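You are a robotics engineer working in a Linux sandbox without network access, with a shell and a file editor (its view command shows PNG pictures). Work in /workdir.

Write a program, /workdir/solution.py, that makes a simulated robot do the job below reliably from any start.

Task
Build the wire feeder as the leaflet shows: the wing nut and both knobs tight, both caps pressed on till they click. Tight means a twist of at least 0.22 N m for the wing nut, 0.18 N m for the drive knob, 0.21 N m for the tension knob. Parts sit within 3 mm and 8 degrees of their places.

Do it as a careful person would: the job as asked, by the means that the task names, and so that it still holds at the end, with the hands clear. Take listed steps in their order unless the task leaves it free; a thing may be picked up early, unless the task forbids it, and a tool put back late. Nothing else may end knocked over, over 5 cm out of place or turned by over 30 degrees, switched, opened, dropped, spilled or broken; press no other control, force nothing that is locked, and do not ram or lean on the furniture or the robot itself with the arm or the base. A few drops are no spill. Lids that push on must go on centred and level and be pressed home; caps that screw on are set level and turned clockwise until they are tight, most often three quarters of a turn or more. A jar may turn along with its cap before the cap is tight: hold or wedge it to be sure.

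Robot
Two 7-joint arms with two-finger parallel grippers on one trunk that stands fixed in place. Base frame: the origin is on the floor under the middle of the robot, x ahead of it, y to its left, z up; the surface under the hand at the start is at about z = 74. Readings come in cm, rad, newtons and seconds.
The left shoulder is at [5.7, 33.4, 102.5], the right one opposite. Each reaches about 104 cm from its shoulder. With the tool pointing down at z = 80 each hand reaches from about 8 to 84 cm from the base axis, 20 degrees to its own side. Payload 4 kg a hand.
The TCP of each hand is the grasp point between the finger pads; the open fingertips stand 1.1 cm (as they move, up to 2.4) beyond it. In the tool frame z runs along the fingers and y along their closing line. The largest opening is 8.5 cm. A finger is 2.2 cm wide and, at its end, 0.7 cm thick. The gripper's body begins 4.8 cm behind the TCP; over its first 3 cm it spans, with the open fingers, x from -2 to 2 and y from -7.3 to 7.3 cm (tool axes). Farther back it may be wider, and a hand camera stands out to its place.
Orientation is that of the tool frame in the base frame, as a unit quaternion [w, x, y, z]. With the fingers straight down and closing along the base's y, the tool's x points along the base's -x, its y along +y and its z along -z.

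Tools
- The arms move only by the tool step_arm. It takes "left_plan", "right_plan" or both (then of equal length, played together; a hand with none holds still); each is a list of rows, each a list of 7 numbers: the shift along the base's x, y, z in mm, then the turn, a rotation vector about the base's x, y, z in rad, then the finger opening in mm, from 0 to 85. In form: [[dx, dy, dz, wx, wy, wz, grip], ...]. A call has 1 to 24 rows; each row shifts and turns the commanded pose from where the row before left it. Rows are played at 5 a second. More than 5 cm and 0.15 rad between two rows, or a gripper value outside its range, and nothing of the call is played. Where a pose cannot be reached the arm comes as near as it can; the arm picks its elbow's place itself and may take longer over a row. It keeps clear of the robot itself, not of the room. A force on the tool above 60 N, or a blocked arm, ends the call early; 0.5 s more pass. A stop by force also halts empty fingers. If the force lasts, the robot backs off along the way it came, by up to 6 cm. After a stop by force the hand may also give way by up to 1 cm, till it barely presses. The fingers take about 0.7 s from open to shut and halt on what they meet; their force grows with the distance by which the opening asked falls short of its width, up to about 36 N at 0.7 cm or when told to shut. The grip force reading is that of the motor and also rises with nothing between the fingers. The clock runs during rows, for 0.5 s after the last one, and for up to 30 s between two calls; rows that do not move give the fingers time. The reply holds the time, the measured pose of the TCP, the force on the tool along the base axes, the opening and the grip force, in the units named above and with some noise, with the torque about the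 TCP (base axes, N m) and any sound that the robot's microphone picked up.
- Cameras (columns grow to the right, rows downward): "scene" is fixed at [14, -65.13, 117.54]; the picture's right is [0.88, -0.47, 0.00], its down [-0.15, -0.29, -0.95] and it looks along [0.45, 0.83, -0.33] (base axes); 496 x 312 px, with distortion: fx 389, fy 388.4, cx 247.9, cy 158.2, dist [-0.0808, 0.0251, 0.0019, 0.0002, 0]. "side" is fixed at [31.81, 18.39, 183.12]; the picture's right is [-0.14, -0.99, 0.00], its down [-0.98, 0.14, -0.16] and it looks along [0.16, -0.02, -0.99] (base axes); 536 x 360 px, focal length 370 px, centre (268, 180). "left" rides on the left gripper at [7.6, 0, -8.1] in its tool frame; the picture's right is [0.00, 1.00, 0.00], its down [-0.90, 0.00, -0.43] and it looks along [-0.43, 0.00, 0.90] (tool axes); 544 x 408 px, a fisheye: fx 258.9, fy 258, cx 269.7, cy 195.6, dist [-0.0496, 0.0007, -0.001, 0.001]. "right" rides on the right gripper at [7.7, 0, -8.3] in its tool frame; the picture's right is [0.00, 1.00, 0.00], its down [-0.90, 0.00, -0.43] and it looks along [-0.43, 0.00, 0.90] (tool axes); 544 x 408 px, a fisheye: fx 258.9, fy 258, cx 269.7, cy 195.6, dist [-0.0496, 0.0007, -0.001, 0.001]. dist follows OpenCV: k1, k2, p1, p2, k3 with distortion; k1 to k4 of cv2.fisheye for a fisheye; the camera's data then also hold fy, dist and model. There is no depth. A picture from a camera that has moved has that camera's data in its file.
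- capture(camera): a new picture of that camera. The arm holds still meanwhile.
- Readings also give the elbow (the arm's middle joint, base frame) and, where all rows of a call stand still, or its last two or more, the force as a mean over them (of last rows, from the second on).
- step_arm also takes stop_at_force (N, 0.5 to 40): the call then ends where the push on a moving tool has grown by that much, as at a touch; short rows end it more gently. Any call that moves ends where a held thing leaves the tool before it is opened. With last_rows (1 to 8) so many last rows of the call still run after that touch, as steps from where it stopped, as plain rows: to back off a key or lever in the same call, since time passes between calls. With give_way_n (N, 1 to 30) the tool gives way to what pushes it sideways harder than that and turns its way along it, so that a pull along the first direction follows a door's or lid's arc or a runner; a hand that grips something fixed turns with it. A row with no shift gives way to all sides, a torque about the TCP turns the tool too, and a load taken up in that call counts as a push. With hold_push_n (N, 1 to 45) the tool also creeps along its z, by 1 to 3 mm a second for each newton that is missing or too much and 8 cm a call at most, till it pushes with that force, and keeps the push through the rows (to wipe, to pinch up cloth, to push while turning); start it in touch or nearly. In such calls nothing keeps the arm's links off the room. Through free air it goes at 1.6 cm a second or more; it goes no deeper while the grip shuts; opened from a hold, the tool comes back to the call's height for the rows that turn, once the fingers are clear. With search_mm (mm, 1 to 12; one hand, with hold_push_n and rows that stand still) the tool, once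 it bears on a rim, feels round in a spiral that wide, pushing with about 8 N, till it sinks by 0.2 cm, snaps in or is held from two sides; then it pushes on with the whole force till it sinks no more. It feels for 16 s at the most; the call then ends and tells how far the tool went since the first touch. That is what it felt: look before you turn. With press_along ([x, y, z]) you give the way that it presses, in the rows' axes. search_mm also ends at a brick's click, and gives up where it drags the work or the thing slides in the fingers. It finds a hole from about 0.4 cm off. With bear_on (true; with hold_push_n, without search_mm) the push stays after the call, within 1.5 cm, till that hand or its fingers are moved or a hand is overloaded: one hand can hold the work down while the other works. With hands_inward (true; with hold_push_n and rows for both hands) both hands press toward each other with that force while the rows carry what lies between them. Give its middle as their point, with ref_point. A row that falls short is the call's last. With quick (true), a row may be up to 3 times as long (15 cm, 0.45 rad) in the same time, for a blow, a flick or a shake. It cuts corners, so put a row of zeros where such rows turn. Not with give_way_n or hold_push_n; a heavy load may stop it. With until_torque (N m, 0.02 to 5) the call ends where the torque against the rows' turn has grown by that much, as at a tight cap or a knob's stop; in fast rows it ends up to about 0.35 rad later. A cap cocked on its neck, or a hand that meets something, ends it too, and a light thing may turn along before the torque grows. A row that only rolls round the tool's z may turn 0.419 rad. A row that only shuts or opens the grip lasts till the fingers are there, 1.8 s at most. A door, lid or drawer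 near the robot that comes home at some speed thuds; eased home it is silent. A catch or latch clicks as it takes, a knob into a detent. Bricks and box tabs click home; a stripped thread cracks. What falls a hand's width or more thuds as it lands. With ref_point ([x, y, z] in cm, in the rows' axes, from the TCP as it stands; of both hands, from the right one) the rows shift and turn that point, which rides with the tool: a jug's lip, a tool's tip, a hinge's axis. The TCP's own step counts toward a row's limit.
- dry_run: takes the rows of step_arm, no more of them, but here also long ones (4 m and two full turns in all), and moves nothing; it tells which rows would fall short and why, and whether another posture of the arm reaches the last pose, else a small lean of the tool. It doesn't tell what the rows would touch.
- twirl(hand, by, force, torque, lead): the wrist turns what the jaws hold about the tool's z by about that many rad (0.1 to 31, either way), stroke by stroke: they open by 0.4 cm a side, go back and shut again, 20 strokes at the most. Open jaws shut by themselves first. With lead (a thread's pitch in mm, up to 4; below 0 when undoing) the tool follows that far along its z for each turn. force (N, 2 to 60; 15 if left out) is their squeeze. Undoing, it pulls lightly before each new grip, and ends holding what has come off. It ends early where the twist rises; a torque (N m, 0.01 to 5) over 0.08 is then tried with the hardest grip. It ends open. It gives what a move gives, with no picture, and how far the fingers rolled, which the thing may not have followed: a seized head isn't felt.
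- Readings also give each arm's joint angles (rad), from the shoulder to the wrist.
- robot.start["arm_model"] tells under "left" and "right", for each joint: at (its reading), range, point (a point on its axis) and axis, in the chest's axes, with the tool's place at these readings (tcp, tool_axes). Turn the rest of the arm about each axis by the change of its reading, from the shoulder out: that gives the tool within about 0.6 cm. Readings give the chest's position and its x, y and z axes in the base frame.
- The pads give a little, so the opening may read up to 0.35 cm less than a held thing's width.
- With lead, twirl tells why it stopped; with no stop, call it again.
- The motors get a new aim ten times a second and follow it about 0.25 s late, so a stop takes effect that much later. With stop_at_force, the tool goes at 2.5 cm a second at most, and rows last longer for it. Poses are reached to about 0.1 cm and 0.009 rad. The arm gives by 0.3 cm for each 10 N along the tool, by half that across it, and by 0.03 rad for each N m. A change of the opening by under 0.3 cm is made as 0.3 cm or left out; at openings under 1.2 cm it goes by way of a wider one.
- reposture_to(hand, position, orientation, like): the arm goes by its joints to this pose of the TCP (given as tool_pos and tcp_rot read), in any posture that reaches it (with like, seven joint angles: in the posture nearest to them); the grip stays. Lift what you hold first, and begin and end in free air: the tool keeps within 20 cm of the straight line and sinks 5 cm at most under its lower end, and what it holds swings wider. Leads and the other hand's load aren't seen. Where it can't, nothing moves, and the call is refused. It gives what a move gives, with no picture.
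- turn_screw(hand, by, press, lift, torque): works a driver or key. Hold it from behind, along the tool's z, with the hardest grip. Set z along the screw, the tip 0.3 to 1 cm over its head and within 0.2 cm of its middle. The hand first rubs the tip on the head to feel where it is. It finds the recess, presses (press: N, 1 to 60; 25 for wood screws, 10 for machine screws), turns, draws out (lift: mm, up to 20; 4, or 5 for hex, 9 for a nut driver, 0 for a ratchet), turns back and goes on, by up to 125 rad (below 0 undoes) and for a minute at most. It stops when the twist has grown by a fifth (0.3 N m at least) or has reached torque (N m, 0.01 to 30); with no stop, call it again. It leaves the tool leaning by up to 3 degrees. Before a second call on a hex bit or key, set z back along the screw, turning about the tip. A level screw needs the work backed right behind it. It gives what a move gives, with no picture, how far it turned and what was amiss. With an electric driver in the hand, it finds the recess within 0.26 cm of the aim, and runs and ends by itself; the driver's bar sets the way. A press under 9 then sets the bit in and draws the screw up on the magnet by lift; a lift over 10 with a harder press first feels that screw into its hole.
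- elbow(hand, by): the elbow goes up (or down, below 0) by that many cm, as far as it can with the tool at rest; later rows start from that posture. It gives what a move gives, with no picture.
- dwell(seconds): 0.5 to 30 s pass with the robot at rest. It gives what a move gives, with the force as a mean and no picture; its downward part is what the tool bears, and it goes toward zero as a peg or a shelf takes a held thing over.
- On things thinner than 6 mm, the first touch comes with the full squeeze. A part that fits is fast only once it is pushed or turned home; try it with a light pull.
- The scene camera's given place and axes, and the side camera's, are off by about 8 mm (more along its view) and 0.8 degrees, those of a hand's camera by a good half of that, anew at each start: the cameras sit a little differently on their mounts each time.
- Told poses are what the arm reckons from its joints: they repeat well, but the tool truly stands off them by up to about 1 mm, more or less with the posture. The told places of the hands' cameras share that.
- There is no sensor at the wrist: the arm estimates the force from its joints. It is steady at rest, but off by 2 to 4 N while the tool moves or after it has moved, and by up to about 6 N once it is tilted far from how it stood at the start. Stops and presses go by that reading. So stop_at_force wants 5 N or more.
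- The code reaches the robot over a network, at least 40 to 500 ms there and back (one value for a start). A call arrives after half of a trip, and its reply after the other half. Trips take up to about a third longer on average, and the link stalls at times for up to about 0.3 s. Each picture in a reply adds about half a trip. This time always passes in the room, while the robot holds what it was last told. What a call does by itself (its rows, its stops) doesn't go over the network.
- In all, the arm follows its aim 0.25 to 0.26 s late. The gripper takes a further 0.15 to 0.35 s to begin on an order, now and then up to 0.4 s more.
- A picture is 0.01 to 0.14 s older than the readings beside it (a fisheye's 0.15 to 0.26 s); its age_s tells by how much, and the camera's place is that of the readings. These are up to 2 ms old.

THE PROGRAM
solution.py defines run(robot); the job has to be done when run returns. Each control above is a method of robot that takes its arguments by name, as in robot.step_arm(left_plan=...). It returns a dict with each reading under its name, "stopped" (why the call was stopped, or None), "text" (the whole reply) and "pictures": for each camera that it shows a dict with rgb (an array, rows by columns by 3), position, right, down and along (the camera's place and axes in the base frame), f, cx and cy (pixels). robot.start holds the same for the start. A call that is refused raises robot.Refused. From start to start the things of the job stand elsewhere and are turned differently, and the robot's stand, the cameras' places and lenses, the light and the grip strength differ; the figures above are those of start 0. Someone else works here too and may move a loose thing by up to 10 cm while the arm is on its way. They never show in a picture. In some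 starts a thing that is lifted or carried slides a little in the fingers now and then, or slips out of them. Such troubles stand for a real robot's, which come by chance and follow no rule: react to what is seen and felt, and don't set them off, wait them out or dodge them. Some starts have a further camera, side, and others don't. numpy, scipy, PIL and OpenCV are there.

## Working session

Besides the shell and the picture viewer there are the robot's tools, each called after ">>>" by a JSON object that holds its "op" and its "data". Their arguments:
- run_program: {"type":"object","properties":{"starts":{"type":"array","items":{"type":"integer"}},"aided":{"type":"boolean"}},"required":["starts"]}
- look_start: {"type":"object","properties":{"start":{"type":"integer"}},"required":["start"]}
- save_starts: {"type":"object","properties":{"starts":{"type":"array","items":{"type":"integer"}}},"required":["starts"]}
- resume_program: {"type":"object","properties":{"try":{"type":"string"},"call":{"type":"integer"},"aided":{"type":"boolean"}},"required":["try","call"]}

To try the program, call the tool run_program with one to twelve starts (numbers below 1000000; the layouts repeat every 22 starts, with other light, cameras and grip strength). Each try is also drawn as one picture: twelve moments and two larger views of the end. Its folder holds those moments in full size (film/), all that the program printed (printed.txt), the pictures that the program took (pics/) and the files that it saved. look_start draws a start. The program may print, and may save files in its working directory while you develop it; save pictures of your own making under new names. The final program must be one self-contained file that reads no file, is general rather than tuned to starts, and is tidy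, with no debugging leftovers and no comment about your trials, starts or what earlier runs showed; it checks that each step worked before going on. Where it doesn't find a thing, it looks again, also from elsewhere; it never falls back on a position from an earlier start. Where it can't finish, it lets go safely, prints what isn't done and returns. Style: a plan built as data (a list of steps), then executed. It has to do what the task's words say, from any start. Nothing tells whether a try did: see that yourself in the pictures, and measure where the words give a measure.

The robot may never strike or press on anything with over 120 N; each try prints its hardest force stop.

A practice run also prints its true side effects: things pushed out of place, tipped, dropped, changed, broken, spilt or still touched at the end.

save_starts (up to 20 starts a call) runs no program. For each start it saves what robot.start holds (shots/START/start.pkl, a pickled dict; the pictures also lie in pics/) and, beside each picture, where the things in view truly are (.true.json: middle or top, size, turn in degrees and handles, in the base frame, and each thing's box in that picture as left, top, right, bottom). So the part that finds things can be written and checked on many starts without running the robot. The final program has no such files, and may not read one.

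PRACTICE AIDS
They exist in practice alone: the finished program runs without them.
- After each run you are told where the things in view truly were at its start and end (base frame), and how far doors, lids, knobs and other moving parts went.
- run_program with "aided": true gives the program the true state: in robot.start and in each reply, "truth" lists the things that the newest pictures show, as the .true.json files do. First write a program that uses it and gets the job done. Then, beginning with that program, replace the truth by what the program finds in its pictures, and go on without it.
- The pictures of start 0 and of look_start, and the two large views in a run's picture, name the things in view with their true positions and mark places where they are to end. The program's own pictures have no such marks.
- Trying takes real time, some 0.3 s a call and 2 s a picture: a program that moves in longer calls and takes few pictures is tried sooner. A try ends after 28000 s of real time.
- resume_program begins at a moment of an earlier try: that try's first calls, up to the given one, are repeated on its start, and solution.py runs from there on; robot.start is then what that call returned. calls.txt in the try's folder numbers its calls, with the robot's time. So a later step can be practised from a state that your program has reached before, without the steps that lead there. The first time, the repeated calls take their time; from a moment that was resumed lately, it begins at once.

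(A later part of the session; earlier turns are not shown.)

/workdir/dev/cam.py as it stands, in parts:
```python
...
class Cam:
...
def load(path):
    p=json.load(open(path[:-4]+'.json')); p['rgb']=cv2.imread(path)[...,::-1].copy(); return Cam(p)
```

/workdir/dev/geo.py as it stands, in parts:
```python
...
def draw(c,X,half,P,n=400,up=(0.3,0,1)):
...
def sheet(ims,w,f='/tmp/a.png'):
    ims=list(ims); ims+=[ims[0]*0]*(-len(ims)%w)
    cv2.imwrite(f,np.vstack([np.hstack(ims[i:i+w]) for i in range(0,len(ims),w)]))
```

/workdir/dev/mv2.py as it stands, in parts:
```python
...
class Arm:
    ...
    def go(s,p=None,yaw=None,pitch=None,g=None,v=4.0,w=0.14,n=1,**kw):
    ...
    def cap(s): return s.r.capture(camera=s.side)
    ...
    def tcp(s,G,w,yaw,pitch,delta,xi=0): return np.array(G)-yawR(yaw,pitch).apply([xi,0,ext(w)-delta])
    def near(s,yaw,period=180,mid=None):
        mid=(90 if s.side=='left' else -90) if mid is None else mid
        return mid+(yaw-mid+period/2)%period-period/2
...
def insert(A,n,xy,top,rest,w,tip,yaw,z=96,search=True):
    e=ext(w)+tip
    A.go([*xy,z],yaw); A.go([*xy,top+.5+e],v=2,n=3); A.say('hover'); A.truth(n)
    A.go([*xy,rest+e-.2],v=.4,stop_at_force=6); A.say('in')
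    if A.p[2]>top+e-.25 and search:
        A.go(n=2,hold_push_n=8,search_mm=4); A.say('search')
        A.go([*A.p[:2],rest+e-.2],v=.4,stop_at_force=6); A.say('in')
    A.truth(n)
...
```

```bash
cd /workdir; cat dev/cam.py dev/geo.py; cat runs/008_start0/solution.py | tail -22; python3 -c "
import cv2,numpy as np
ims=[cv2.resize(cv2.imread(f'shots/{i}/pics/000_left.png'),(326,245),interpolation=cv2.INTER_AREA) for i in range(20)]
cv2.imwrite('pics/sheet.png',np.vstack([np.hstack(ims[i*5:i*5+5]) for i in range(4)]))"; ls shots/0/pics
```

```text
import numpy as np, cv2, json
class Cam:
    def __init__(s,p):
        s.p=np.array(p['position'],float)
        R=np.array([p['right'],p['down'],p['along']],float)
        u,_,v=np.linalg.svd(R); s.R=u@v
        s.fx=p['f']; s.fy=p.get('fy',p['f']); s.cx=p['cx']; s.cy=p['cy']
        s.model=p.get('model'); s.d=np.array(p.get('dist',[0]*5),float)
        s.rgb=p.get('rgb')
        s.K=np.array([[s.fx,0,s.cx],[0,s.fy,s.cy],[0,0,1]])
    def proj(s,X):
        X=np.asarray(X,float); c=(X-s.p)@s.R.T
        x,y,z=c[...,0],c[...,1],c[...,2]
        if s.model=='fisheye':
            r=np.hypot(x,y)+1e-12; t=np.arctan2(r,z); t2=t*t
            td=t*(1+t2*(s.d[0]+t2*(s.d[1]+t2*(s.d[2]+t2*s.d[3]))))
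            u=x*td/r; v=y*td/r
        else:
            a=x/z;b=y/z;r2=a*a+b*b;k1,k2,p1,p2,k3=s.d
            g=1+r2*(k1+r2*(k2+r2*k3))
            u=a*g+2*p1*a*b+p2*(r2+2*a*a); v=b*g+p1*(r2+2*b*b)+2*p2*a*b
        return np.stack([s.fx*u+s.cx,s.fy*v+s.cy],-1)
    def ray(s,px):
        px=np.asarray(px,float); sh=px.shape
        q=px.reshape(-1,1,2)
        if s.model=='fisheye':
            u=(q[:,0,0]-s.cx)/s.fx; v=(q[:,0,1]-s.cy)/s.fy; td=np.hypot(u,v)+1e-12; t=td.copy()
            for _ in range(10):
                t2=t*t; t=td/(1+t2*(s.d[0]+t2*(s.d[1]+t2*(s.d[2]+t2*s.d[3]))))
            c=np.stack([u/td*np.sin(t),v/td*np.sin(t),np.cos(t)],-1)
        else:
            n=cv2.undistortPoints(q,s.K,s.d)[:,0]; c=np.c_[n,np.ones(len(n))]; c/=np.linalg.norm(c,axis=1,keepdims=True)
        return (c@s.R).reshape(sh[:-1]+(3,))
    def hit(s,px,z):
        r=s.ray(px); return s.p+r*((z-s.p[2])/r[...,2])[...,None]
    def plane(s,o,ex,ey,w,h,res):
        a,b=np.meshgrid(np.arange(int(w/res))*res,np.arange(int(h/res))*res)
        X=np.array(o)+a[...,None]*np.array(ex)+b[...,None]*np.array(ey)
        m=s.proj(X).astype(np.float32)
        return cv2.remap(s.rgb,m[...,0],m[...,1],cv2.INTER_CUBIC)
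    def look(s,X,half,n=400,up=(0,0,1)):
        X=np.array(X,float); d=X-s.p; d/=np.linalg.norm(d)
        ex=np.cross(d,up)
        if np.linalg.norm(ex)<0.05: ex=np.cross(d,(1,0,0))
        ex/=np.linalg.norm(ex); ey=np.cross(d,ex)
        return s.plane(X-half*ex-half*ey,ex,ey,2*half+1e-6,2*half+1e-6,2*half/n)
def load(path):
    p=json.load(open(path[:-4]+'.json')); p['rgb']=cv2.imread(path)[...,::-1].copy(); return Cam(p)
import sys,glob,pickle,copy; sys.path.insert(0,'/workdir/dev')
from cam import *
from scipy.spatial.transform import Rotation as Rot
from scipy.optimize import least_squares
from scipy.ndimage import gaussian_filter1d
np.set_printoptions(precision=3,suppress=True,linewidth=170)
def adj(c,d):
    c=copy.copy(c); c.p=c.p+d[:3]@c.R; c.R=Rot.from_rotvec(d[3:6]).as_matrix()@c.R; return c
def lin(c):
    if not hasattr(c,'L'): c.L=((c.rgb/255.)**GAMMA*255).astype(np.float32)
    return c.L
GAMMA=2.2
def edges(c,P,T,k):
    u=c.proj(P); t=c.proj(P+T*.01)-u; t/=np.linalg.norm(t,axis=1,keepdims=True)+1e-12
    n=np.c_[t[:,1],-t[:,0]]
    s=np.arange(-k-2,k+2.01,.25); prof=0
    for o in (-1,0,1):
        q=(u[:,None]+t[:,None]*o+n[:,None]*s[None,:,None]).astype(np.float32)
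        prof=prof+cv2.remap(lin(c),q[...,0],q[...,1],cv2.INTER_CUBIC)/3
    g=np.linalg.norm(gaussian_filter1d(prof,2,axis=1,order=1)*4,axis=2)
    i=g[:,8:-8].argmax(1)+8; r=np.arange(len(i))
    a0,a1,a2=g[r,i-1],g[r,i],g[r,i+1]
    off=s[i]+.25*np.clip((a0-a2)/(2*(a0-2*a1+a2)-1e-9),-1,1)
    ok=(a1>5)&(a1>=a0)&(a1>=a2)&(np.hypot(u[:,0]-c.cx,u[:,1]-c.cy)<255)&(u[:,1]>5)&(u[:,1]<330)
    return u+n*off[:,None],n,ok,prof,i
def line(a,b,n):
    a=np.array(a,float);b=np.array(b,float); t=(np.arange(n)+.5)/n
    return a+t[:,None]*(b-a),np.tile((b-a)/np.linalg.norm(b-a),(n,1))
def cat(L): return np.vstack([l[0] for l in L]),np.vstack([l[1] for l in L])
def circle(x,y,z,r,a0=0,a1=2*np.pi,n=24):
    a=a0+(a1-a0)*(np.arange(n)+.5)/n
    return np.c_[x+r*np.cos(a),y+r*np.sin(a),z+0*a],np.c_[-np.sin(a),np.cos(a),0*a]
def sil(C,x,y,r,z0,z1,n=8):
    a=np.arctan2(C[1]-y,C[0]-x); d=np.hypot(C[1]-y,C[0]-x); h=np.arccos(min(1,r/d))
    return cat([line([x+r*np.cos(b),y+r*np.sin(b),z0],[x+r*np.cos(b),y+r*np.sin(b),z1],n) for b in(a-h,a+h)])
def front(C,x,y,z,r,back=False):
    a=np.arctan2(C[1]-y,C[0]-x)+np.pi*back; return circle(x,y,z,r,a-1.3,a+1.3,10)
def plate(a=13.8,b=7.0,z=78.5,x=57,y=14):
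    c=[[x-b,y-a,z],[x+b,y-a,z],[x+b,y+a,z],[x-b,y+a,z]]
    return cat([line(np.array(c[i])*.96+np.array(c[(i+1)%4])*.04,np.array(c[i])*.04+np.array(c[(i+1)%4])*.96,(20,40)[i%2]) for i in range(4)])
def pedges(c,P,T,k):
    m,n,ok,prof,i=edges(c,P,T,k); r=np.arange(len(i))
    a,b=prof[r,i-8],prof[r,i+8]
    return m,n,ok&(np.maximum(a.min(1),b.min(1))>40)&(np.minimum(a.max(1),b.max(1))>8)
def onplate(c):
    P,T=plate(); d=np.zeros(6)
    def mv(d):
        cc=copy.copy(c); cc.p=c.p+d[:3]; cc.R=c.R@Rot.from_rotvec(d[3:]).as_matrix().T; return cc
    for k in (4,2,1.5):
        m,n,ok=pedges(mv(d),P,T,k)
        d=least_squares(lambda d:np.r_[((mv(d).proj(P)-m)*n).sum(1)[ok],d[:3]*2,d[3:]*500],d,loss='soft_l1',f_scale=.2).x
    return mv(d),d
def fit(cs,model,x,ks=(4,3,2,1.5,1.5),prior=0.05):
    x0=np.array(x,float); x=x0.copy()
    for k in ks:
        M=[edges(c,*model(c.p,x),k)[:3] for c in cs]
        res=lambda x:np.concatenate([((c.proj(model(c.p,x)[0])-m)*n).sum(1)[ok] for c,(m,n,ok) in zip(cs,M)]+[(x-x0)*prior])
        x=least_squares(res,x,loss='cauchy',f_scale=.3).x
    return x,np.median(abs(res(x)))
def draw(c,X,half,P,n=400,up=(0.3,0,1)):
    im=np.ascontiguousarray(c.look(X,half,n,up)[:n,:n,::-1])
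    X=np.array(X,float); d=X-c.p; D=np.linalg.norm(d); d/=D
    ex=np.cross(d,up)
    if np.linalg.norm(ex)<0.05: ex=np.cross(d,(1,0,0))
    ex/=np.linalg.norm(ex); ey=np.cross(d,ex)
    if P is not None:
      Q=P-c.p; Q=Q*D/(Q@d)[:,None]
      for a,b in zip(Q@ex,Q@ey): cv2.circle(im,(int(round((a/half+1)*n/2)),int(round((b/half+1)*n/2))),1,(255,0,255),-1)
    return im
def sheet(ims,w,f='/tmp/a.png'):
    ims=list(ims); ims+=[ims[0]*0]*(-len(ims)%w)
    cv2.imwrite(f,np.vstack([np.hstack(ims[i:i+w]) for i in range(0,len(ims),w)]))
import sys; sys.path.insert(0,'/workdir/dev')
from mv2 import *
def run(robot):
    robot.start=robot.dwell(seconds=.5)
    L=Arm(robot,'left'); R=Arm(robot,'right'); print(L.yaw,L.pitch)
    sp=np.array([57,21.5])+OFF; n='wing nut'
    pick(L,n,[61.7,43],3.6,.8,dyaw=90,mid=270)
    insert(L,n,sp,90,88.6,3.6,.8,L.yaw,98,search=False)
    for i in range(6):
        L.go(yaw=L.yaw-45,hold_push_n=4); L.say('turn'); L.truth(n)
    for i in range(5):
        L.last=robot.twirl(hand='left',by=6.28,force=30,torque=.3,lead=1.25); L.say('twirl'); print(L.last['text'].split('\n')[-1]); L.truth(n); L.truth('brake spring')
        if L.last['stopped']: break
000_left.json
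000_left.png
000_left.true.json
000_right.json
000_right.png
000_right.true.json
000_scene.json
000_scene.png
000_scene.true.json
000_side.json
000_side.png
000_side.true.json
```

View /workdir/pics/sheet.png

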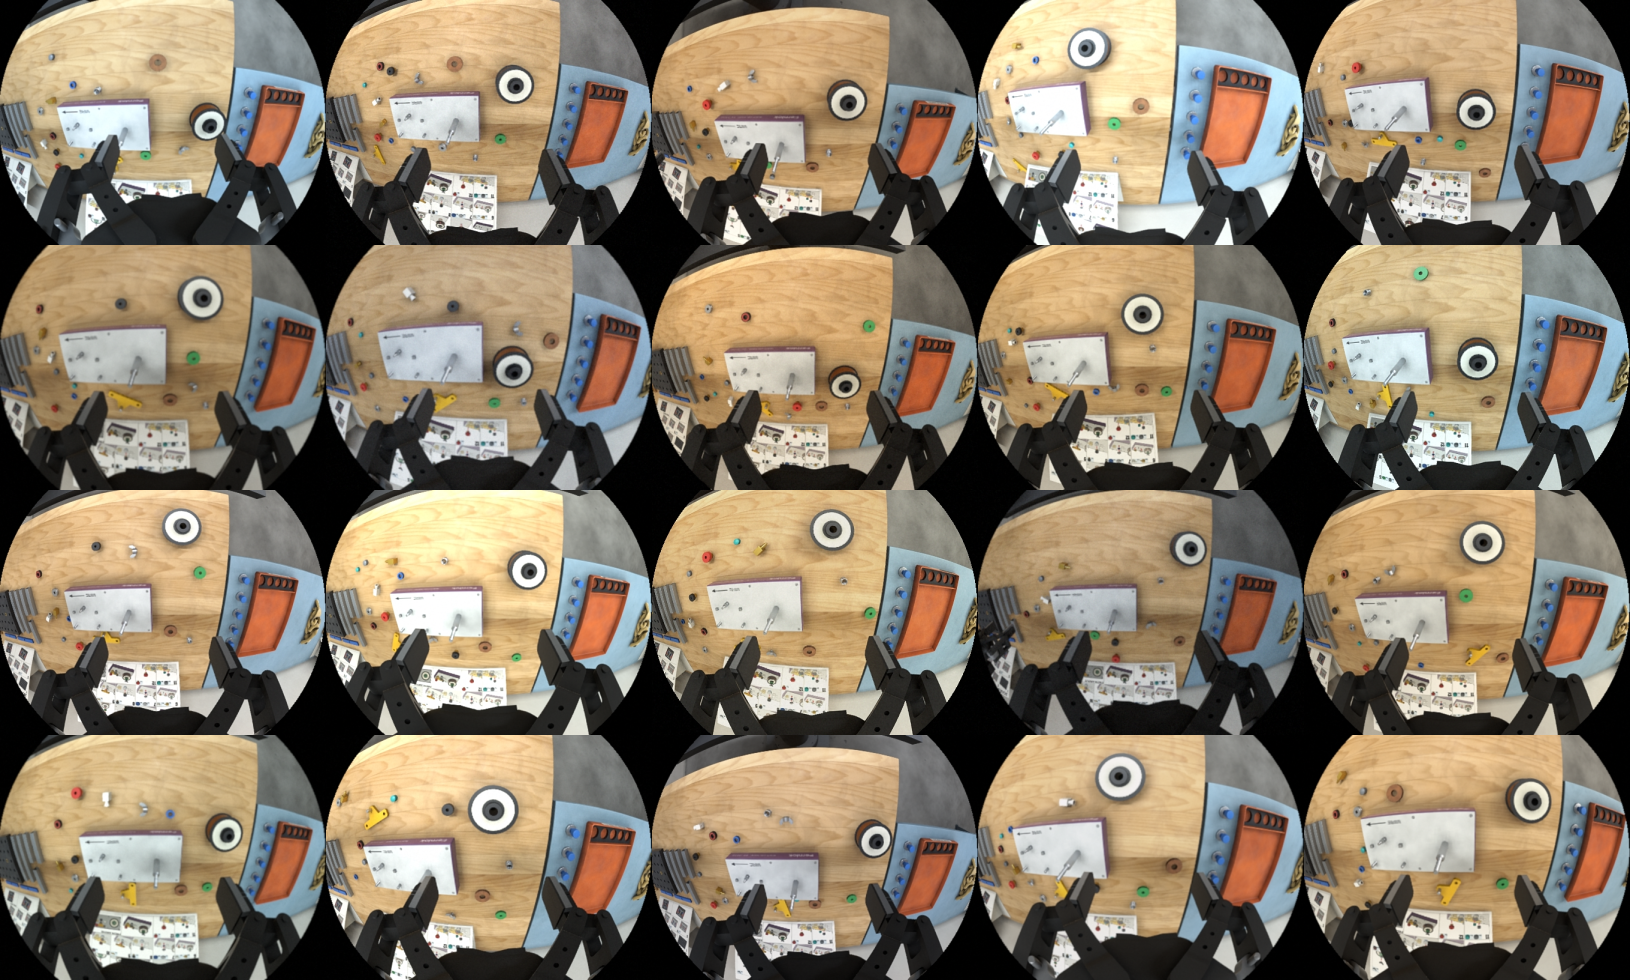

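```bash
cd /workdir; mkdir -p data; cat > solution.py <<'EOF'
import sys,pickle,os,time; sys.path.insert(0,'/workdir/dev')
from mv2 import *
def run(robot):
    rng=np.random.default_rng(int(robot.start['left_tool_pos'][0]*100))
    A={'left':Arm(robot,'left'),'right':Arm(robot,'right')}; S={'left':1,'right':-1}
    D=[]; T={}
    def shot(a,tag):
        r=a.cap(); p=r['pictures'][a.side]
        for t in r['truth']: T[t['name']]=t
        D.append(dict(tag=tag,side=a.side,pic=p,truth=r['truth'],read={k:v for k,v in a.last.items() if k not in('pictures','truth')},yaw=a.yaw,pitch=a.pitch))
    def park(s): a=A[s]; a.go([*a.p[:2]*[.9,1],max(a.p[2],97)]); a.go([36,42*S[s],102],40*S[s],0,g=85)
    for s in A: A[s].go([36,42*S[s],102],40*S[s],0)
    for s in A:
        a=A[s]; g=S[s]
        for x,y,z,yaw in ((48,36,98,10),(48,12,98,0),(68,12,97,180),(68,36,97,180)):
            a.go([x,y*g,z],yaw*g,0); shot(a,'survey')
        a.go([55,30*g,98]); park(s)
    b=np.array(T['feeder base']['centre'][:2])
    for s in A:
        a=A[s]; g=S[s]; sh=np.array([6,33.4*g]); d=b-sh; c=sh+d*min(1,64/np.linalg.norm(d))
        for yaw in (0,90,180,270):
            a.go([*c,96],yaw*g,0); shot(a,'cal')
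        for n in sorted([n for n in T if n not in('feeder base',) and 'tube' not in n and T[n]['centre'][0]>30 and abs(T[n]['centre'][1]-b[1])<45],key=lambda n:T[n]['centre'][0]):
            if not any(k in n for k in('brake','drive','guide','cap','pressure','spacer','spool','tension','wing')): continue
            q=np.array(T[n]['centre'][:2])
            if (q[1]>0)!=(g>0): continue
            for k,h in enumerate((13,7)):
                q=np.array(T[n]['centre'][:2]); d=q-sh; r=np.linalg.norm(d); az=np.degrees(np.arctan2(d[1],d[0]))
                if r>69: yaw=az+(0 if az*g<-5 else 180*g); pit=np.degrees(np.arcsin((r-68)/33))*(1 if az*g<-5 else -1)
                else: yaw=g*rng.uniform(20,250); pit=0
                if k==1 and r<=69: yaw=a.yaw
                z=74+h+(4 if 'wire' in n else 0)
                if abs(q[0]-57)<13 and abs(q[1]-b[1])<20: z=max(z,84)
                p=a.tcp([*q,z-1.5],4,yaw,pit,.5)
                if k==0:
                    a.go([*(a.p[:2]*[.97,1]),95]); a.go([p[0]*.97,p[1],95],yaw,pit,g=int(max(T[n]['size'][0] if 'wire' not in n and 'arm' not in n else 3.4,2)*10+20))
                a.go(p); shot(a,n)
        a.go([*(a.p[:2]*[.95,1]),96]); park(s)
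    key=tuple(robot.start['left_tool_pos'])
    for i in range(20):
        if tuple(pickle.load(open(f'/workdir/shots/{i}/start.pkl','rb'))['left_tool_pos'])==key: break
    pickle.dump(D,open(f'data{i}.pkl','wb')); print(i,len(D),os.getcwd(),a.last['clock'])
EOF
```

```text
(no output)
```

>>> {"op": "run_program", "data": {"starts": [1,3], "aided": true}}

```text
start 1: the program ran to its end; ended at 188 s after 138 calls; force stops 0; side effects: none; picture: runs/012_start1/film.png
truly, at the start (base frame, cm): brake disc middle [41.9, 21.1, 74.5], turned -82.0 degrees; small wire spool middle [47.1, 37.3, 76.9], turned 94.0 degrees; spool washer middle [65.7, 34.5, 74.5], turned 71.0 degrees; brake spring middle [73.5, 26.1, 75.0], turned 54.0 degrees; inlet guide middle [51.5, -8.5, 75.3], turned -65.0 degrees; outlet guide middle [60.7, -8.9, 75.3], turned -53.0 degrees; shaft spacer middle [68.6, -7.7, 74.5], turned 46.0 degrees; drive roll middle [69.7, 14.7, 74.6], turned -80.0 degrees; pressure arm middle [77.5, -20.0, 75.5], turned 3.0 degrees; pressure roller middle [39.7, -5.0, 74.6], turned 17.0 degrees; wing nut middle [45.6, 9.9, 74.8], turned -156.0 degrees; drive knob middle [41.8, 0.6, 75.4], turned -66.0 degrees; roller cap middle [45.2, -14.8, 74.7], turned 12.0 degrees; pivot cap middle [71.4, 2.5, 74.8], turned 114.0 degrees; tension knob middle [66.4, -13.1, 75.5], turned 163.0 degrees; short tube middle [54.3, -23.7, 75.2], turned 0.0 degrees
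truly, at the end (base frame, cm): brake disc middle [41.9, 21.1, 74.5], turned -82.0 degrees; small wire spool middle [47.1, 37.3, 76.9], turned 94.0 degrees; spool washer middle [65.7, 34.5, 74.5], turned 71.0 degrees; brake spring middle [73.5, 26.1, 75.0], turned 54.0 degrees; inlet guide middle [51.5, -8.5, 75.3], turned -65.0 degrees; outlet guide middle [60.7, -8.9, 75.3], turned -53.0 degrees; shaft spacer middle [68.6, -7.7, 74.5], turned 46.0 degrees; drive roll middle [69.7, 14.7, 74.6], turned -80.0 degrees; pressure arm middle [77.5, -20.0, 75.5], turned 3.0 degrees; pressure roller middle [39.7, -5.0, 74.6], turned 17.0 degrees; wing nut middle [45.6, 9.9, 74.8], turned -156.0 degrees; drive knob middle [41.8, 0.6, 75.4], turned -66.0 degrees; roller cap middle [45.2, -14.8, 74.7], turned 12.0 degrees; pivot cap middle [71.4, 2.5, 74.8], turned 114.0 degrees; tension knob middle [66.4, -13.1, 75.5], turned 163.0 degrees; magnet middle [47.5, 57.0, 75.7], turned -90.0 degrees
1 46 /workdir/runs/012_start1 187.9

start 3: the program ran to its end; ended at 241 s after 138 calls; force stops 0; side effects: none; picture: runs/012_start3/film.png
truly, at the start (base frame, cm): brake disc middle [57.1, 22.5, 74.5], turned 131.0 degrees; small wire spool middle [41.3, 10.0, 76.9], turned -36.0 degrees; spool washer middle [62.3, 15.1, 74.5], turned -116.0 degrees; brake spring middle [75.4, 14.5, 75.0], turned 55.0 degrees; inlet guide middle [46.5, -31.2, 75.3], turned 141.0 degrees; outlet guide middle [35.9, -15.5, 75.3], turned 67.0 degrees; shaft spacer middle [42.0, -8.2, 74.5], turned -165.0 degrees; drive roll middle [42.6, -21.9, 74.6], turned -99.0 degrees; pressure arm middle [87.6, -35.3, 75.5], turned 51.0 degrees; pressure roller middle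 [53.6, -25.7, 74.6], turned 145.0 degrees; wing nut middle [62.3, -29.0, 74.8], turned -31.0 degrees; drive knob middle [73.8, -4.2, 75.4], turned -85.0 degrees; roller cap middle [70.4, 0.0, 74.7], turned 169.0 degrees; pivot cap middle [68.1, -23.5, 74.8], turned 88.0 degrees; tension knob middle [76.0, -17.4, 75.5], turned -21.0 degrees; feeder base middle [57.0, -6.0, 82.0], turned -90.0 degrees
truly, at the end (base frame, cm): brake disc middle [57.1, 22.5, 74.5], turned 131.0 degrees; small wire spool middle [41.3, 10.0, 76.9], turned -36.0 degrees; spool washer middle [62.3, 15.1, 74.5], turned -116.0 degrees; brake spring middle [75.4, 14.5, 75.0], turned 55.0 degrees; inlet guide middle [46.5, -31.2, 75.3], turned 141.0 degrees; outlet guide middle [35.9, -15.5, 75.3], turned 67.0 degrees; shaft spacer middle [42.0, -8.2, 74.5], turned -165.0 degrees; drive roll middle [42.6, -21.9, 74.6], turned -99.0 degrees; pressure arm middle [87.6, -35.3, 75.5], turned 51.0 degrees; pressure roller middle [53.6, -25.7, 74.6], turned 145.0 degrees; wing nut middle [62.3, -29.0, 74.8], turned -31.0 degrees; drive knob middle [73.8, -4.2, 75.4], turned -85.0 degrees; roller cap middle [70.4, 0.0, 74.7], turned 169.0 degrees; pivot cap middle [68.1, -23.5, 74.8], turned 88.0 degrees; tension knob middle [76.0, -17.4, 75.5], turned -21.0 degrees; magnet middle [47.5, 37.0, 75.7], turned -90.0 degrees
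short [ 84.26233945 -35.28296499  95.        ] [75.61, -21.74, 95.02]
short [ 86.86839119 -35.28296499  87.11473469] [76.6, -23.1, 94.12]
short [ 86.86839119 -35.28296499  81.11473469] [77.03, -23.81, 93.33]
3 46 /workdir/runs/012_start3 240.7
```

```bash
cd /workdir; python3 - <<'EOF'
s=open('solution.py').read()
s=s.replace("""a.go([*(a.p[:2]*[.97,1]),95]); a.go([p[0]*.97,p[1],95],yaw,pit,g=""","""near=lambda v:sh+(v[:2]-sh)*min(1,60/np.linalg.norm(v[:2]-sh))
                    a.go([*a.p[:2],max(a.p[2],88)]); a.go([*(a.p[:2]*[.97,1]),95]); a.go([*near(a.p),95]); a.go([*near(p),95],yaw,pit); a.go([p[0]*.97,p[1],95],g=""")
open('solution.py','w').write(s)
EOF
```

```text
(no output)
```

>>> {"op": "run_program", "data": {"starts": [2,6,7,9,11,13,17,18], "aided": true}}

```text
start 2: the program ran to its end; ended at 300 s after 183 calls; force stops 0; side effects: none; picture: runs/013_start2/film.png
truly, at the start (base frame, cm): brake disc middle [75.0, 30.1, 74.5], turned -166.0 degrees; small wire spool middle [49.9, 39.0, 76.9], turned 59.0 degrees; spool washer middle [74.4, 13.9, 74.5], turned -37.0 degrees; brake spring middle [68.0, 35.3, 75.0], turned 58.0 degrees; inlet guide middle [45.2, 4.4, 75.3], turned 118.0 degrees; outlet guide middle [59.3, -15.4, 75.3], turned -4.0 degrees; shaft spacer middle [44.7, -12.6, 74.5], turned 170.0 degrees; drive roll middle [74.3, -13.5, 74.6], turned 38.0 degrees; pressure arm middle [77.8, -0.6, 75.5], turned -21.0 degrees; pressure roller middle [73.9, 7.5, 74.6], turned 122.0 degrees; wing nut middle [43.5, 14.2, 74.8], turned -170.0 degrees; drive knob middle [60.9, -8.3, 75.4], turned 103.0 degrees; roller cap middle [69.4, -17.8, 74.7], turned 54.0 degrees; pivot cap middle [81.0, 14.7, 74.8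], turned -39.0 degrees; tension knob middle [50.4, -3.4, 75.5], turned -77.0 degrees; short tube middle [59.3, -23.7, 75.2], turned 0.0 degrees
truly, at the end (base frame, cm): brake disc middle [75.0, 30.1, 74.5], turned -166.0 degrees; small wire spool middle [49.9, 39.0, 76.9], turned 59.0 degrees; spool washer middle [74.4, 13.9, 74.5], turned -37.0 degrees; brake spring middle [68.0, 35.3, 75.0], turned 58.0 degrees; inlet guide middle [45.2, 4.4, 75.3], turned 118.0 degrees; outlet guide middle [59.3, -15.4, 75.3], turned -4.0 degrees; shaft spacer middle [44.7, -12.6, 74.5], turned 170.0 degrees; drive roll middle [74.3, -13.5, 74.6], turned 38.0 degrees; pressure arm middle [77.8, -0.6, 75.5], turned -21.0 degrees; pressure roller middle [73.9, 7.5, 74.6], turned 122.0 degrees; wing nut middle [43.5, 14.2, 74.8], turned -170.0 degrees; drive knob middle [60.9, -8.3, 75.4], turned 103.0 degrees; roller cap middle [69.4, -17.8, 74.7], turned 54.0 degrees; pivot cap middle [81.0, 14.7, 74.8], turned -39.0 degrees; tension knob middle [50.4, -3.4, 75.5], turned -77.0 degrees; magnet middle [52.5, 57.0, 75.7], turned -90.0 degrees
2 46 /workdir/runs/013_start2 299.8

start 6: the program ran to its end; ended at 229 s after 183 calls; force stops 0; side effects: none; picture: runs/013_start6/film.png
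truly, at the start (base frame, cm): brake disc middle [54.3, 35.7, 74.5], turned 113.0 degrees; small wire spool middle [61.0, 25.4, 76.9], turned -82.0 degrees; spool washer middle [74.3, 21.3, 74.5], turned -31.0 degrees; brake spring middle [73.8, 30.3, 75.0], turned 51.0 degrees; inlet guide middle [41.8, 0.2, 75.3], turned -144.0 degrees; outlet guide middle [61.0, -26.8, 75.3], turned 109.0 degrees; shaft spacer middle [74.9, -9.0, 74.5], turned 8.0 degrees; drive roll middle [82.3, -27.2, 74.6], turned 15.0 degrees; pressure arm middle [73.9, 4.2, 75.5], turned -51.0 degrees; pressure roller middle [45.5, -27.2, 74.6], turned -105.0 degrees; wing nut middle [51.5, 26.3, 74.8], turned -164.0 degrees; drive knob middle [45.8, 11.3, 75.4], turned -111.0 degrees; roller cap middle [50.7, -22.0, 74.7], turned -152.0 degrees; pivot cap middle [65.9, -21.9, 74.8], turned 66.0 degrees; tension knob middle [70.4, -28.1, 75.5], turned -44.0 degrees; feeder base middle [57.0, 4.0, 82.0], turned -90.0 degrees
truly, at the end (base frame, cm): brake disc middle [54.3, 35.7, 74.5], turned 113.0 degrees; small wire spool middle [61.0, 25.4, 76.9], turned -82.0 degrees; spool washer middle [74.3, 21.3, 74.5], turned -31.0 degrees; brake spring middle [73.8, 30.3, 75.0], turned 51.0 degrees; inlet guide middle [41.8, 0.2, 75.3], turned -144.0 degrees; outlet guide middle [61.0, -26.8, 75.3], turned 109.0 degrees; shaft spacer middle [74.9, -9.0, 74.5], turned 8.0 degrees; drive roll middle [82.3, -27.2, 74.6], turned 15.0 degrees; pressure arm middle [73.9, 4.2, 75.5], turned -51.0 degrees; pressure roller middle [45.5, -27.2, 74.6], turned -105.0 degrees; wing nut middle [51.5, 26.3, 74.8], turned -164.0 degrees; drive knob middle [45.8, 11.3, 75.4], turned -111.0 degrees; roller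 cap middle [50.7, -22.0, 74.7], turned -152.0 degrees; pivot cap middle [65.9, -21.9, 74.8], turned 66.0 degrees; tension knob middle [70.4, -28.1, 75.5], turned -44.0 degrees; magnet middle [47.5, 47.0, 75.7], turned -90.0 degrees
6 46 /workdir/runs/013_start6 228.9

start 7: the program ran to its end; ended at 240 s after 183 calls; force stops 0; side effects: none; picture: runs/013_start7/film.png
truly, at the start (base frame, cm): brake disc middle [72.5, 20.4, 74.5], turned -172.0 degrees; small wire spool middle [61.2, 27.3, 76.9], turned 22.0 degrees; spool washer middle [43.3, 33.6, 74.5], turned 157.0 degrees; brake spring middle [72.6, 29.9, 75.0], turned 26.0 degrees; inlet guide middle [72.1, -15.4, 75.3], turned 164.0 degrees; outlet guide middle [53.6, -21.1, 75.3], turned -132.0 degrees; shaft spacer middle [61.7, -28.0, 74.5], turned -152.0 degrees; drive roll middle [35.7, -16.6, 74.6], turned -167.0 degrees; pressure arm middle [73.1, -1.1, 75.5], turned -140.0 degrees; pressure roller middle [40.3, -2.2, 74.6], turned -157.0 degrees; wing nut middle [77.7, 7.9, 74.8], turned 10.0 degrees; drive knob middle [71.6, -28.6, 75.4], turned 147.0 degrees; roller cap middle [69.6, -23.4, 74.7], turned -19.0 degrees; pivot cap middle [63.4, -14.7, 74.8], turned 16.0 degrees; tension knob middle [71.4, 11.9, 75.5], turned -109.0 degrees; short tube middle [54.3, -33.7, 75.2], turned 0.0 degrees
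truly, at the end (base frame, cm): brake disc middle [72.5, 20.4, 74.5], turned -172.0 degrees; small wire spool middle [59.3, 33.5, 76.9], turned 18.0 degrees; spool washer middle [43.3, 33.6, 74.5], turned 157.0 degrees; brake spring middle [72.6, 29.9, 75.0], turned 26.0 degrees; inlet guide middle [72.1, -15.4, 75.3], turned 164.0 degrees; outlet guide middle [53.6, -21.1, 75.3], turned -132.0 degrees; shaft spacer middle [61.7, -28.0, 74.5], turned -152.0 degrees; drive roll middle [35.7, -16.6, 74.6], turned -167.0 degrees; pressure arm middle [73.1, -1.1, 75.5], turned -140.0 degrees; pressure roller middle [40.3, -2.2, 74.6], turned -157.0 degrees; wing nut middle [77.7, 7.9, 74.8], turned 10.0 degrees; drive knob middle [71.6, -28.6, 75.4], turned 147.0 degrees; roller cap middle [69.6, -23.4, 74.7], turned -19.0 degrees; pivot cap middle [63.4, -14.7, 74.8], turned 16.0 degrees; tension knob middle [71.4, 11.9, 75.5], turned -109.0 degrees; magnet middle [47.5, 47.0, 75.7], turned -90.0 degrees
7 46 /workdir/runs/013_start7 239.6

start 9: the program ran to its end; ended at 227 s after 181 calls; force stops 0; side effects: none; picture: runs/013_start9/film.png
truly, at the start (base frame, cm): brake disc middle [73.3, 29.4, 74.5], turned -53.0 degrees; small wire spool middle [57.6, 25.1, 76.9], turned 98.0 degrees; spool washer middle [35.8, 11.2, 74.5], turned -100.0 degrees; brake spring middle [38.2, -5.0, 75.0], turned 147.0 degrees; inlet guide middle [79.1, -21.4, 75.3], turned -39.0 degrees; outlet guide middle [75.9, -12.4, 75.3], turned 176.0 degrees; shaft spacer middle [72.9, -23.8, 74.5], turned -54.0 degrees; drive roll middle [67.6, -24.8, 74.6], turned -49.0 degrees; pressure arm middle [72.7, -6.1, 75.5], turned -5.0 degrees; pressure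 roller middle [44.8, -23.6, 74.6], turned -66.0 degrees; wing nut middle [69.7, 4.7, 74.8], turned -164.0 degrees; drive knob middle [69.7, -35.2, 75.4], turned -126.0 degrees; roller cap middle [79.2, 10.8, 74.7], turned 147.0 degrees; pivot cap middle [55.3, -25.9, 74.8], turned 143.0 degrees; tension knob middle [60.4, -28.9, 75.5], turned 103.0 degrees; magnet middle [47.5, 42.0, 75.7], turned -90.0 degrees
truly, at the end (base frame, cm): brake disc middle [73.3, 29.4, 74.5], turned -53.0 degrees; small wire spool middle [57.6, 25.1, 76.9], turned 98.0 degrees; spool washer middle [35.8, 11.2, 74.5], turned -100.0 degrees; brake spring middle [38.2, -5.0, 75.0], turned 147.0 degrees; inlet guide middle [79.1, -21.4, 75.3], turned -39.0 degrees; outlet guide middle [75.9, -12.4, 75.3], turned 176.0 degrees; shaft spacer middle [72.9, -23.8, 74.5], turned -54.0 degrees; drive roll middle [67.6, -24.8, 74.6], turned -49.0 degrees; pressure arm middle [72.7, -6.1, 75.5], turned -5.0 degrees; pressure roller middle [44.8, -23.6, 74.6], turned -66.0 degrees; wing nut middle [69.7, 4.7, 74.8], turned -164.0 degrees; drive knob middle [69.7, -35.2, 75.4], turned -126.0 degrees; roller cap middle [79.2, 10.8, 74.7], turned 147.0 degrees; pivot cap middle [55.3, -25.9, 74.8], turned 143.0 degrees; tension knob middle [60.4, -28.9, 75.5], turned 103.0 degrees; magnet middle [47.5, 42.0, 75.7], turned -90.0 degrees
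9 46 /workdir/runs/013_start9 227.4

start 11: the program ran to its end; ended at 245 s after 185 calls; force stops 0; side effects: none; picture: runs/013_start11/film.png
truly, at the start (base frame, cm): brake disc middle [71.4, 13.6, 74.5], turned 72.0 degrees; small wire spool middle [44.5, 24.7, 76.9], turned -146.0 degrees; spool washer middle [76.8, 25.2, 74.5], turned 112.0 degrees; brake spring middle [42.3, 2.9, 75.0], turned -170.0 degrees; inlet guide middle [49.3, -23.3, 75.3], turned -21.0 degrees; outlet guide middle [40.5, -15.0, 75.3], turned -97.0 degrees; shaft spacer middle [45.7, -12.2, 74.5], turned -36.0 degrees; drive roll middle [58.1, -31.7, 74.6], turned 47.0 degrees; pressure arm middle [72.8, -20.9, 75.5], turned 151.0 degrees; pressure roller middle [64.8, -31.9, 74.6], turned -52.0 degrees; wing nut middle [68.8, -4.7, 74.8], turned 107.0 degrees; drive knob middle [74.2, 3.2, 75.4], turned -154.0 degrees; roller cap middle [41.0, -33.2, 74.7], turned -59.0 degrees; pivot cap middle [39.3, -27.7, 74.8], turned -140.0 degrees; tension knob middle [59.2, -21.7, 75.5], turned -39.0 degrees; feeder base middle [57.0, -1.0, 82.0], turned -90.0 degrees
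truly, at the end (base frame, cm): brake disc middle [71.4, 13.6, 74.5], turned 72.0 degrees; small wire spool middle [44.5, 24.7, 76.9], turned -146.0 degrees; spool washer middle [76.8, 25.2, 74.5], turned 112.0 degrees; brake spring middle [37.3, 5.8, 75.0], turned -175.0 degrees; inlet guide middle [49.3, -23.3, 75.3], turned -21.0 degrees; outlet guide middle [40.5, -15.0, 75.3], turned -97.0 degrees; shaft spacer middle [45.7, -12.2, 74.5], turned -36.0 degrees; drive roll middle [58.1, -31.7, 74.6], turned 47.0 degrees; pressure arm middle [72.8, -20.9, 75.5], turned 151.0 degrees; pressure roller middle [64.8, -31.9, 74.6], turned -52.0 degrees; wing nut middle [68.8, -4.7, 74.8], turned 107.0 degrees; drive knob middle [74.2, 3.2, 75.4], turned -154.0 degrees; roller cap middle [41.0, -33.2, 74.7], turned -59.0 degrees; pivot cap middle [39.3, -27.7, 74.8], turned -140.0 degrees; tension knob middle [59.2, -21.7, 75.5], turned -39.0 degrees; magnet middle [47.5, 42.0, 75.7], turned -90.0 degrees
11 46 /workdir/runs/013_start11 245.0

start 13: the program ran to its end; ended at 244 s after 182 calls; force stops 0; side effects: none; picture: runs/013_start13/film.png
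truly, at the start (base frame, cm): brake disc middle [71.8, 28.8, 74.5], turned 97.0 degrees; small wire spool middle [38.4, 27.4, 76.9], turned -2.0 degrees; spool washer middle [69.1, -2.5, 74.5], turned -171.0 degrees; brake spring middle [48.6, 19.9, 75.0], turned -17.0 degrees; inlet guide middle [54.2, -19.6, 75.3], turned 66.0 degrees; outlet guide middle [43.3, -9.2, 75.3], turned 72.0 degrees; shaft spacer middle [73.8, -9.4, 74.5], turned -3.0 degrees; drive roll middle [58.2, -26.0, 74.6], turned -149.0 degrees; pressure arm middle [69.7, -21.2, 75.5], turned -76.0 degrees; pressure roller middle [60.9, -33.4, 74.6], turned 9.0 degrees; wing nut middle [64.0, 17.6, 74.8], turned 112.0 degrees; drive knob middle [70.8, 5.2, 75.4], turned -88.0 degrees; roller cap middle [80.8, -19.0, 74.7], turned -24.0 degrees; pivot cap middle [46.7, -20.4, 74.8], turned 61.0 degrees; tension knob middle [79.1, 4.7, 75.5], turned -53.0 degrees; feeder base middle [57.0, -1.0, 82.0], turned -90.0 degrees
truly, at the end (base frame, cm): brake disc middle [71.8, 28.8, 74.5], turned 97.0 degrees; small wire spool middle [38.4, 27.4, 76.9], turned -2.0 degrees; spool washer middle [69.1, -2.5, 74.5], turned -171.0 degrees; brake spring middle [48.6, 19.9, 75.0], turned -17.0 degrees; inlet guide middle [54.2, -19.6, 75.3], turned 66.0 degrees; outlet guide middle [43.3, -9.2, 75.3], turned 72.0 degrees; shaft spacer middle [73.8, -9.4, 74.5], turned -3.0 degrees; drive roll middle [58.2, -26.0, 74.6], turned -149.0 degrees; pressure arm middle [69.7, -21.2, 75.5], turned -76.0 degrees; pressure roller middle [60.9, -33.4, 74.6], turned 9.0 degrees; wing nut middle [64.0, 17.6, 74.8], turned 112.0 degrees; drive knob middle [70.8, 5.2, 75.4], turned -88.0 degrees; roller cap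 middle [80.8, -19.0, 74.7], turned -24.0 degrees; pivot cap middle [46.7, -20.4, 74.8], turned 61.0 degrees; tension knob middle [79.1, 4.7, 75.5], turned -53.0 degrees; magnet middle [47.5, 42.0, 75.7], turned -90.0 degrees
13 46 /workdir/runs/013_start13 244.2

start 17: the program ran to its end; ended at 277 s after 184 calls; force stops 0; side effects: none; picture: runs/013_start17/film.png
truly, at the start (base frame, cm): brake disc middle [74.8, 12.0, 74.5], turned -94.0 degrees; small wire spool middle [49.8, 28.1, 76.9], turned -70.0 degrees; spool washer middle [72.8, 24.9, 74.5], turned 41.0 degrees; brake spring middle [43.0, -0.5, 75.0], turned -166.0 degrees; inlet guide middle [44.8, -26.4, 75.3], turned 95.0 degrees; outlet guide middle [71.1, -24.6, 75.3], turned 69.0 degrees; shaft spacer middle [50.4, -11.6, 74.5], turned 46.0 degrees; drive roll middle [76.7, -24.9, 74.6], turned -109.0 degrees; pressure arm middle [76.9, -0.7, 75.5], turned 10.0 degrees; pressure roller middle [48.6, -20.8, 74.6], turned 23.0 degrees; wing nut middle [45.4, 4.3, 74.8], turned 92.0 degrees; drive knob middle [55.6, -31.2, 75.4], turned 25.0 degrees; roller cap middle [72.4, 5.7, 74.7], turned 168.0 degrees; pivot cap middle [64.3, -34.2, 74.8], turned -55.0 degrees; tension knob middle [78.9, -31.7, 75.5], turned -44.0 degrees; short tube middle [59.3, -38.7, 75.2], turned 0.0 degrees
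truly, at the end (base frame, cm): brake disc middle [74.8, 12.0, 74.5], turned -94.0 degrees; small wire spool middle [49.8, 28.1, 76.9], turned -70.0 degrees; spool washer middle [72.8, 24.9, 74.5], turned 41.0 degrees; brake spring middle [43.0, -0.5, 75.0], turned -166.0 degrees; inlet guide middle [44.8, -26.4, 75.3], turned 95.0 degrees; outlet guide middle [71.1, -24.6, 75.3], turned 69.0 degrees; shaft spacer middle [50.4, -11.6, 74.5], turned 46.0 degrees; drive roll middle [76.7, -24.9, 74.6], turned -109.0 degrees; pressure arm middle [76.9, -0.7, 75.5], turned 10.0 degrees; pressure roller middle [48.6, -20.8, 74.6], turned 23.0 degrees; wing nut middle [45.4, 4.3, 74.8], turned 92.0 degrees; drive knob middle [55.6, -31.2, 75.4], turned 25.0 degrees; roller cap middle [72.4, 5.7, 74.7], turned 168.0 degrees; pivot cap middle [64.3, -34.2, 74.8], turned -55.0 degrees; tension knob middle [78.9, -31.7, 75.5], turned -44.0 degrees; magnet middle [52.5, 42.0, 75.7], turned -90.0 degrees
17 46 /workdir/runs/013_start17 276.4

start 18: the program ran to its end; ended at 251 s after 182 calls; force stops 0; side effects: none; picture: runs/013_start18/film.png
truly, at the start (base frame, cm): brake disc middle [62.7, 29.8, 74.5], turned -165.0 degrees; small wire spool middle [40.8, 16.8, 76.9], turned -121.0 degrees; spool washer middle [71.4, 21.9, 74.5], turned -8.0 degrees; brake spring middle [76.6, 18.9, 75.0], turned 19.0 degrees; inlet guide middle [45.5, 3.9, 75.3], turned -99.0 degrees; outlet guide middle [65.2, -23.5, 75.3], turned -163.0 degrees; shaft spacer middle [51.0, -20.7, 74.5], turned -2.0 degrees; drive roll middle [77.9, -14.8, 74.6], turned -5.0 degrees; pressure arm middle [73.8, -4.8, 75.5], turned 16.0 degrees; pressure roller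 middle [57.9, -30.4, 74.6], turned 3.0 degrees; wing nut middle [70.8, -17.7, 74.8], turned -64.0 degrees; drive knob middle [69.5, 8.4, 75.4], turned -65.0 degrees; roller cap middle [52.8, -27.4, 74.7], turned -177.0 degrees; pivot cap middle [63.9, -29.9, 74.8], turned -4.0 degrees; tension knob middle [72.5, -29.4, 75.5], turned -141.0 degrees; magnet middle [47.5, 42.0, 75.7], turned -90.0 degrees
truly, at the end (base frame, cm): brake disc middle [62.7, 29.8, 74.5], turned -165.0 degrees; small wire spool middle [40.8, 16.8, 76.9], turned -121.0 degrees; spool washer middle [71.4, 21.9, 74.5], turned -8.0 degrees; brake spring middle [76.6, 18.9, 75.0], turned 19.0 degrees; inlet guide middle [45.5, 3.9, 75.3], turned -99.0 degrees; outlet guide middle [65.2, -23.5, 75.3], turned -163.0 degrees; shaft spacer middle [51.0, -20.7, 74.5], turned -2.0 degrees; drive roll middle [77.9, -14.8, 74.6], turned -5.0 degrees; pressure arm middle [73.8, -4.8, 75.5], turned 16.0 degrees; pressure roller middle [57.9, -30.4, 74.6], turned 3.0 degrees; wing nut middle [70.8, -17.7, 74.8], turned -64.0 degrees; drive knob middle [69.5, 8.4, 75.4], turned -65.0 degrees; roller cap middle [52.8, -27.4, 74.7], turned -177.0 degrees; pivot cap middle [63.9, -29.9, 74.8], turned -4.0 degrees; tension knob middle [72.5, -29.4, 75.5], turned -141.0 degrees; magnet middle [47.5, 42.0, 75.7], turned -90.0 degrees
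18 46 /workdir/runs/013_start18 251.4
```

```bash
cd /workdir; cp runs/01[23]_*/data*.pkl data/; ls data; du -sh data runs; df -h . | tail -1
```

```text
data1.pkl
data11.pkl
data13.pkl
data17.pkl
data18.pkl
data2.pkl
data3.pkl
data6.pkl
data7.pkl
data9.pkl
295M	data
613M	runs
/dev/vda        252G  2.4G   79G   3% /
```

```bash
cd /workdir; cat > dev/v1.py <<'EOF'
import sys; sys.path.insert(0,'/workdir/dev')
from geo import *
ims=[]
for i in (11,13):
    D=pickle.load(open(f'data/data{i}.pkl','rb'))
    ims+=[cv2.resize(d['pic']['rgb'][...,::-1],(408,306),interpolation=cv2.INTER_AREA) for d in D if d['tag']=='survey']
sheet(ims,4,'pics/sheet.png')
names=['brake disc','small wire spool','spool washer','brake spring','wing nut','inlet guide','outlet guide','shaft spacer','drive roll','drive knob','pressure arm','pressure roller','pivot cap','roller cap','tension knob']
ims=[]
for i in (1,2,3,6,7,9,11,13,17,18):
    D=pickle.load(open(f'data/data{i}.pkl','rb'))
    for n in names:
        d=[d for d in D if d['tag']==n][-1]; t=[t for t in d['truth'] if t['name']==n]
        if not t: ims.append(np.zeros((108,108,3),np.uint8)); continue
        t=t[0]; ims.append(draw(Cam(d['pic']),t['centre'],max(t['size'])*.55+.6,None,108))
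sheet(ims,15,'pics/sheet2.png')
EOF
python3 dev/v1.py
```

```text
(no output)
```

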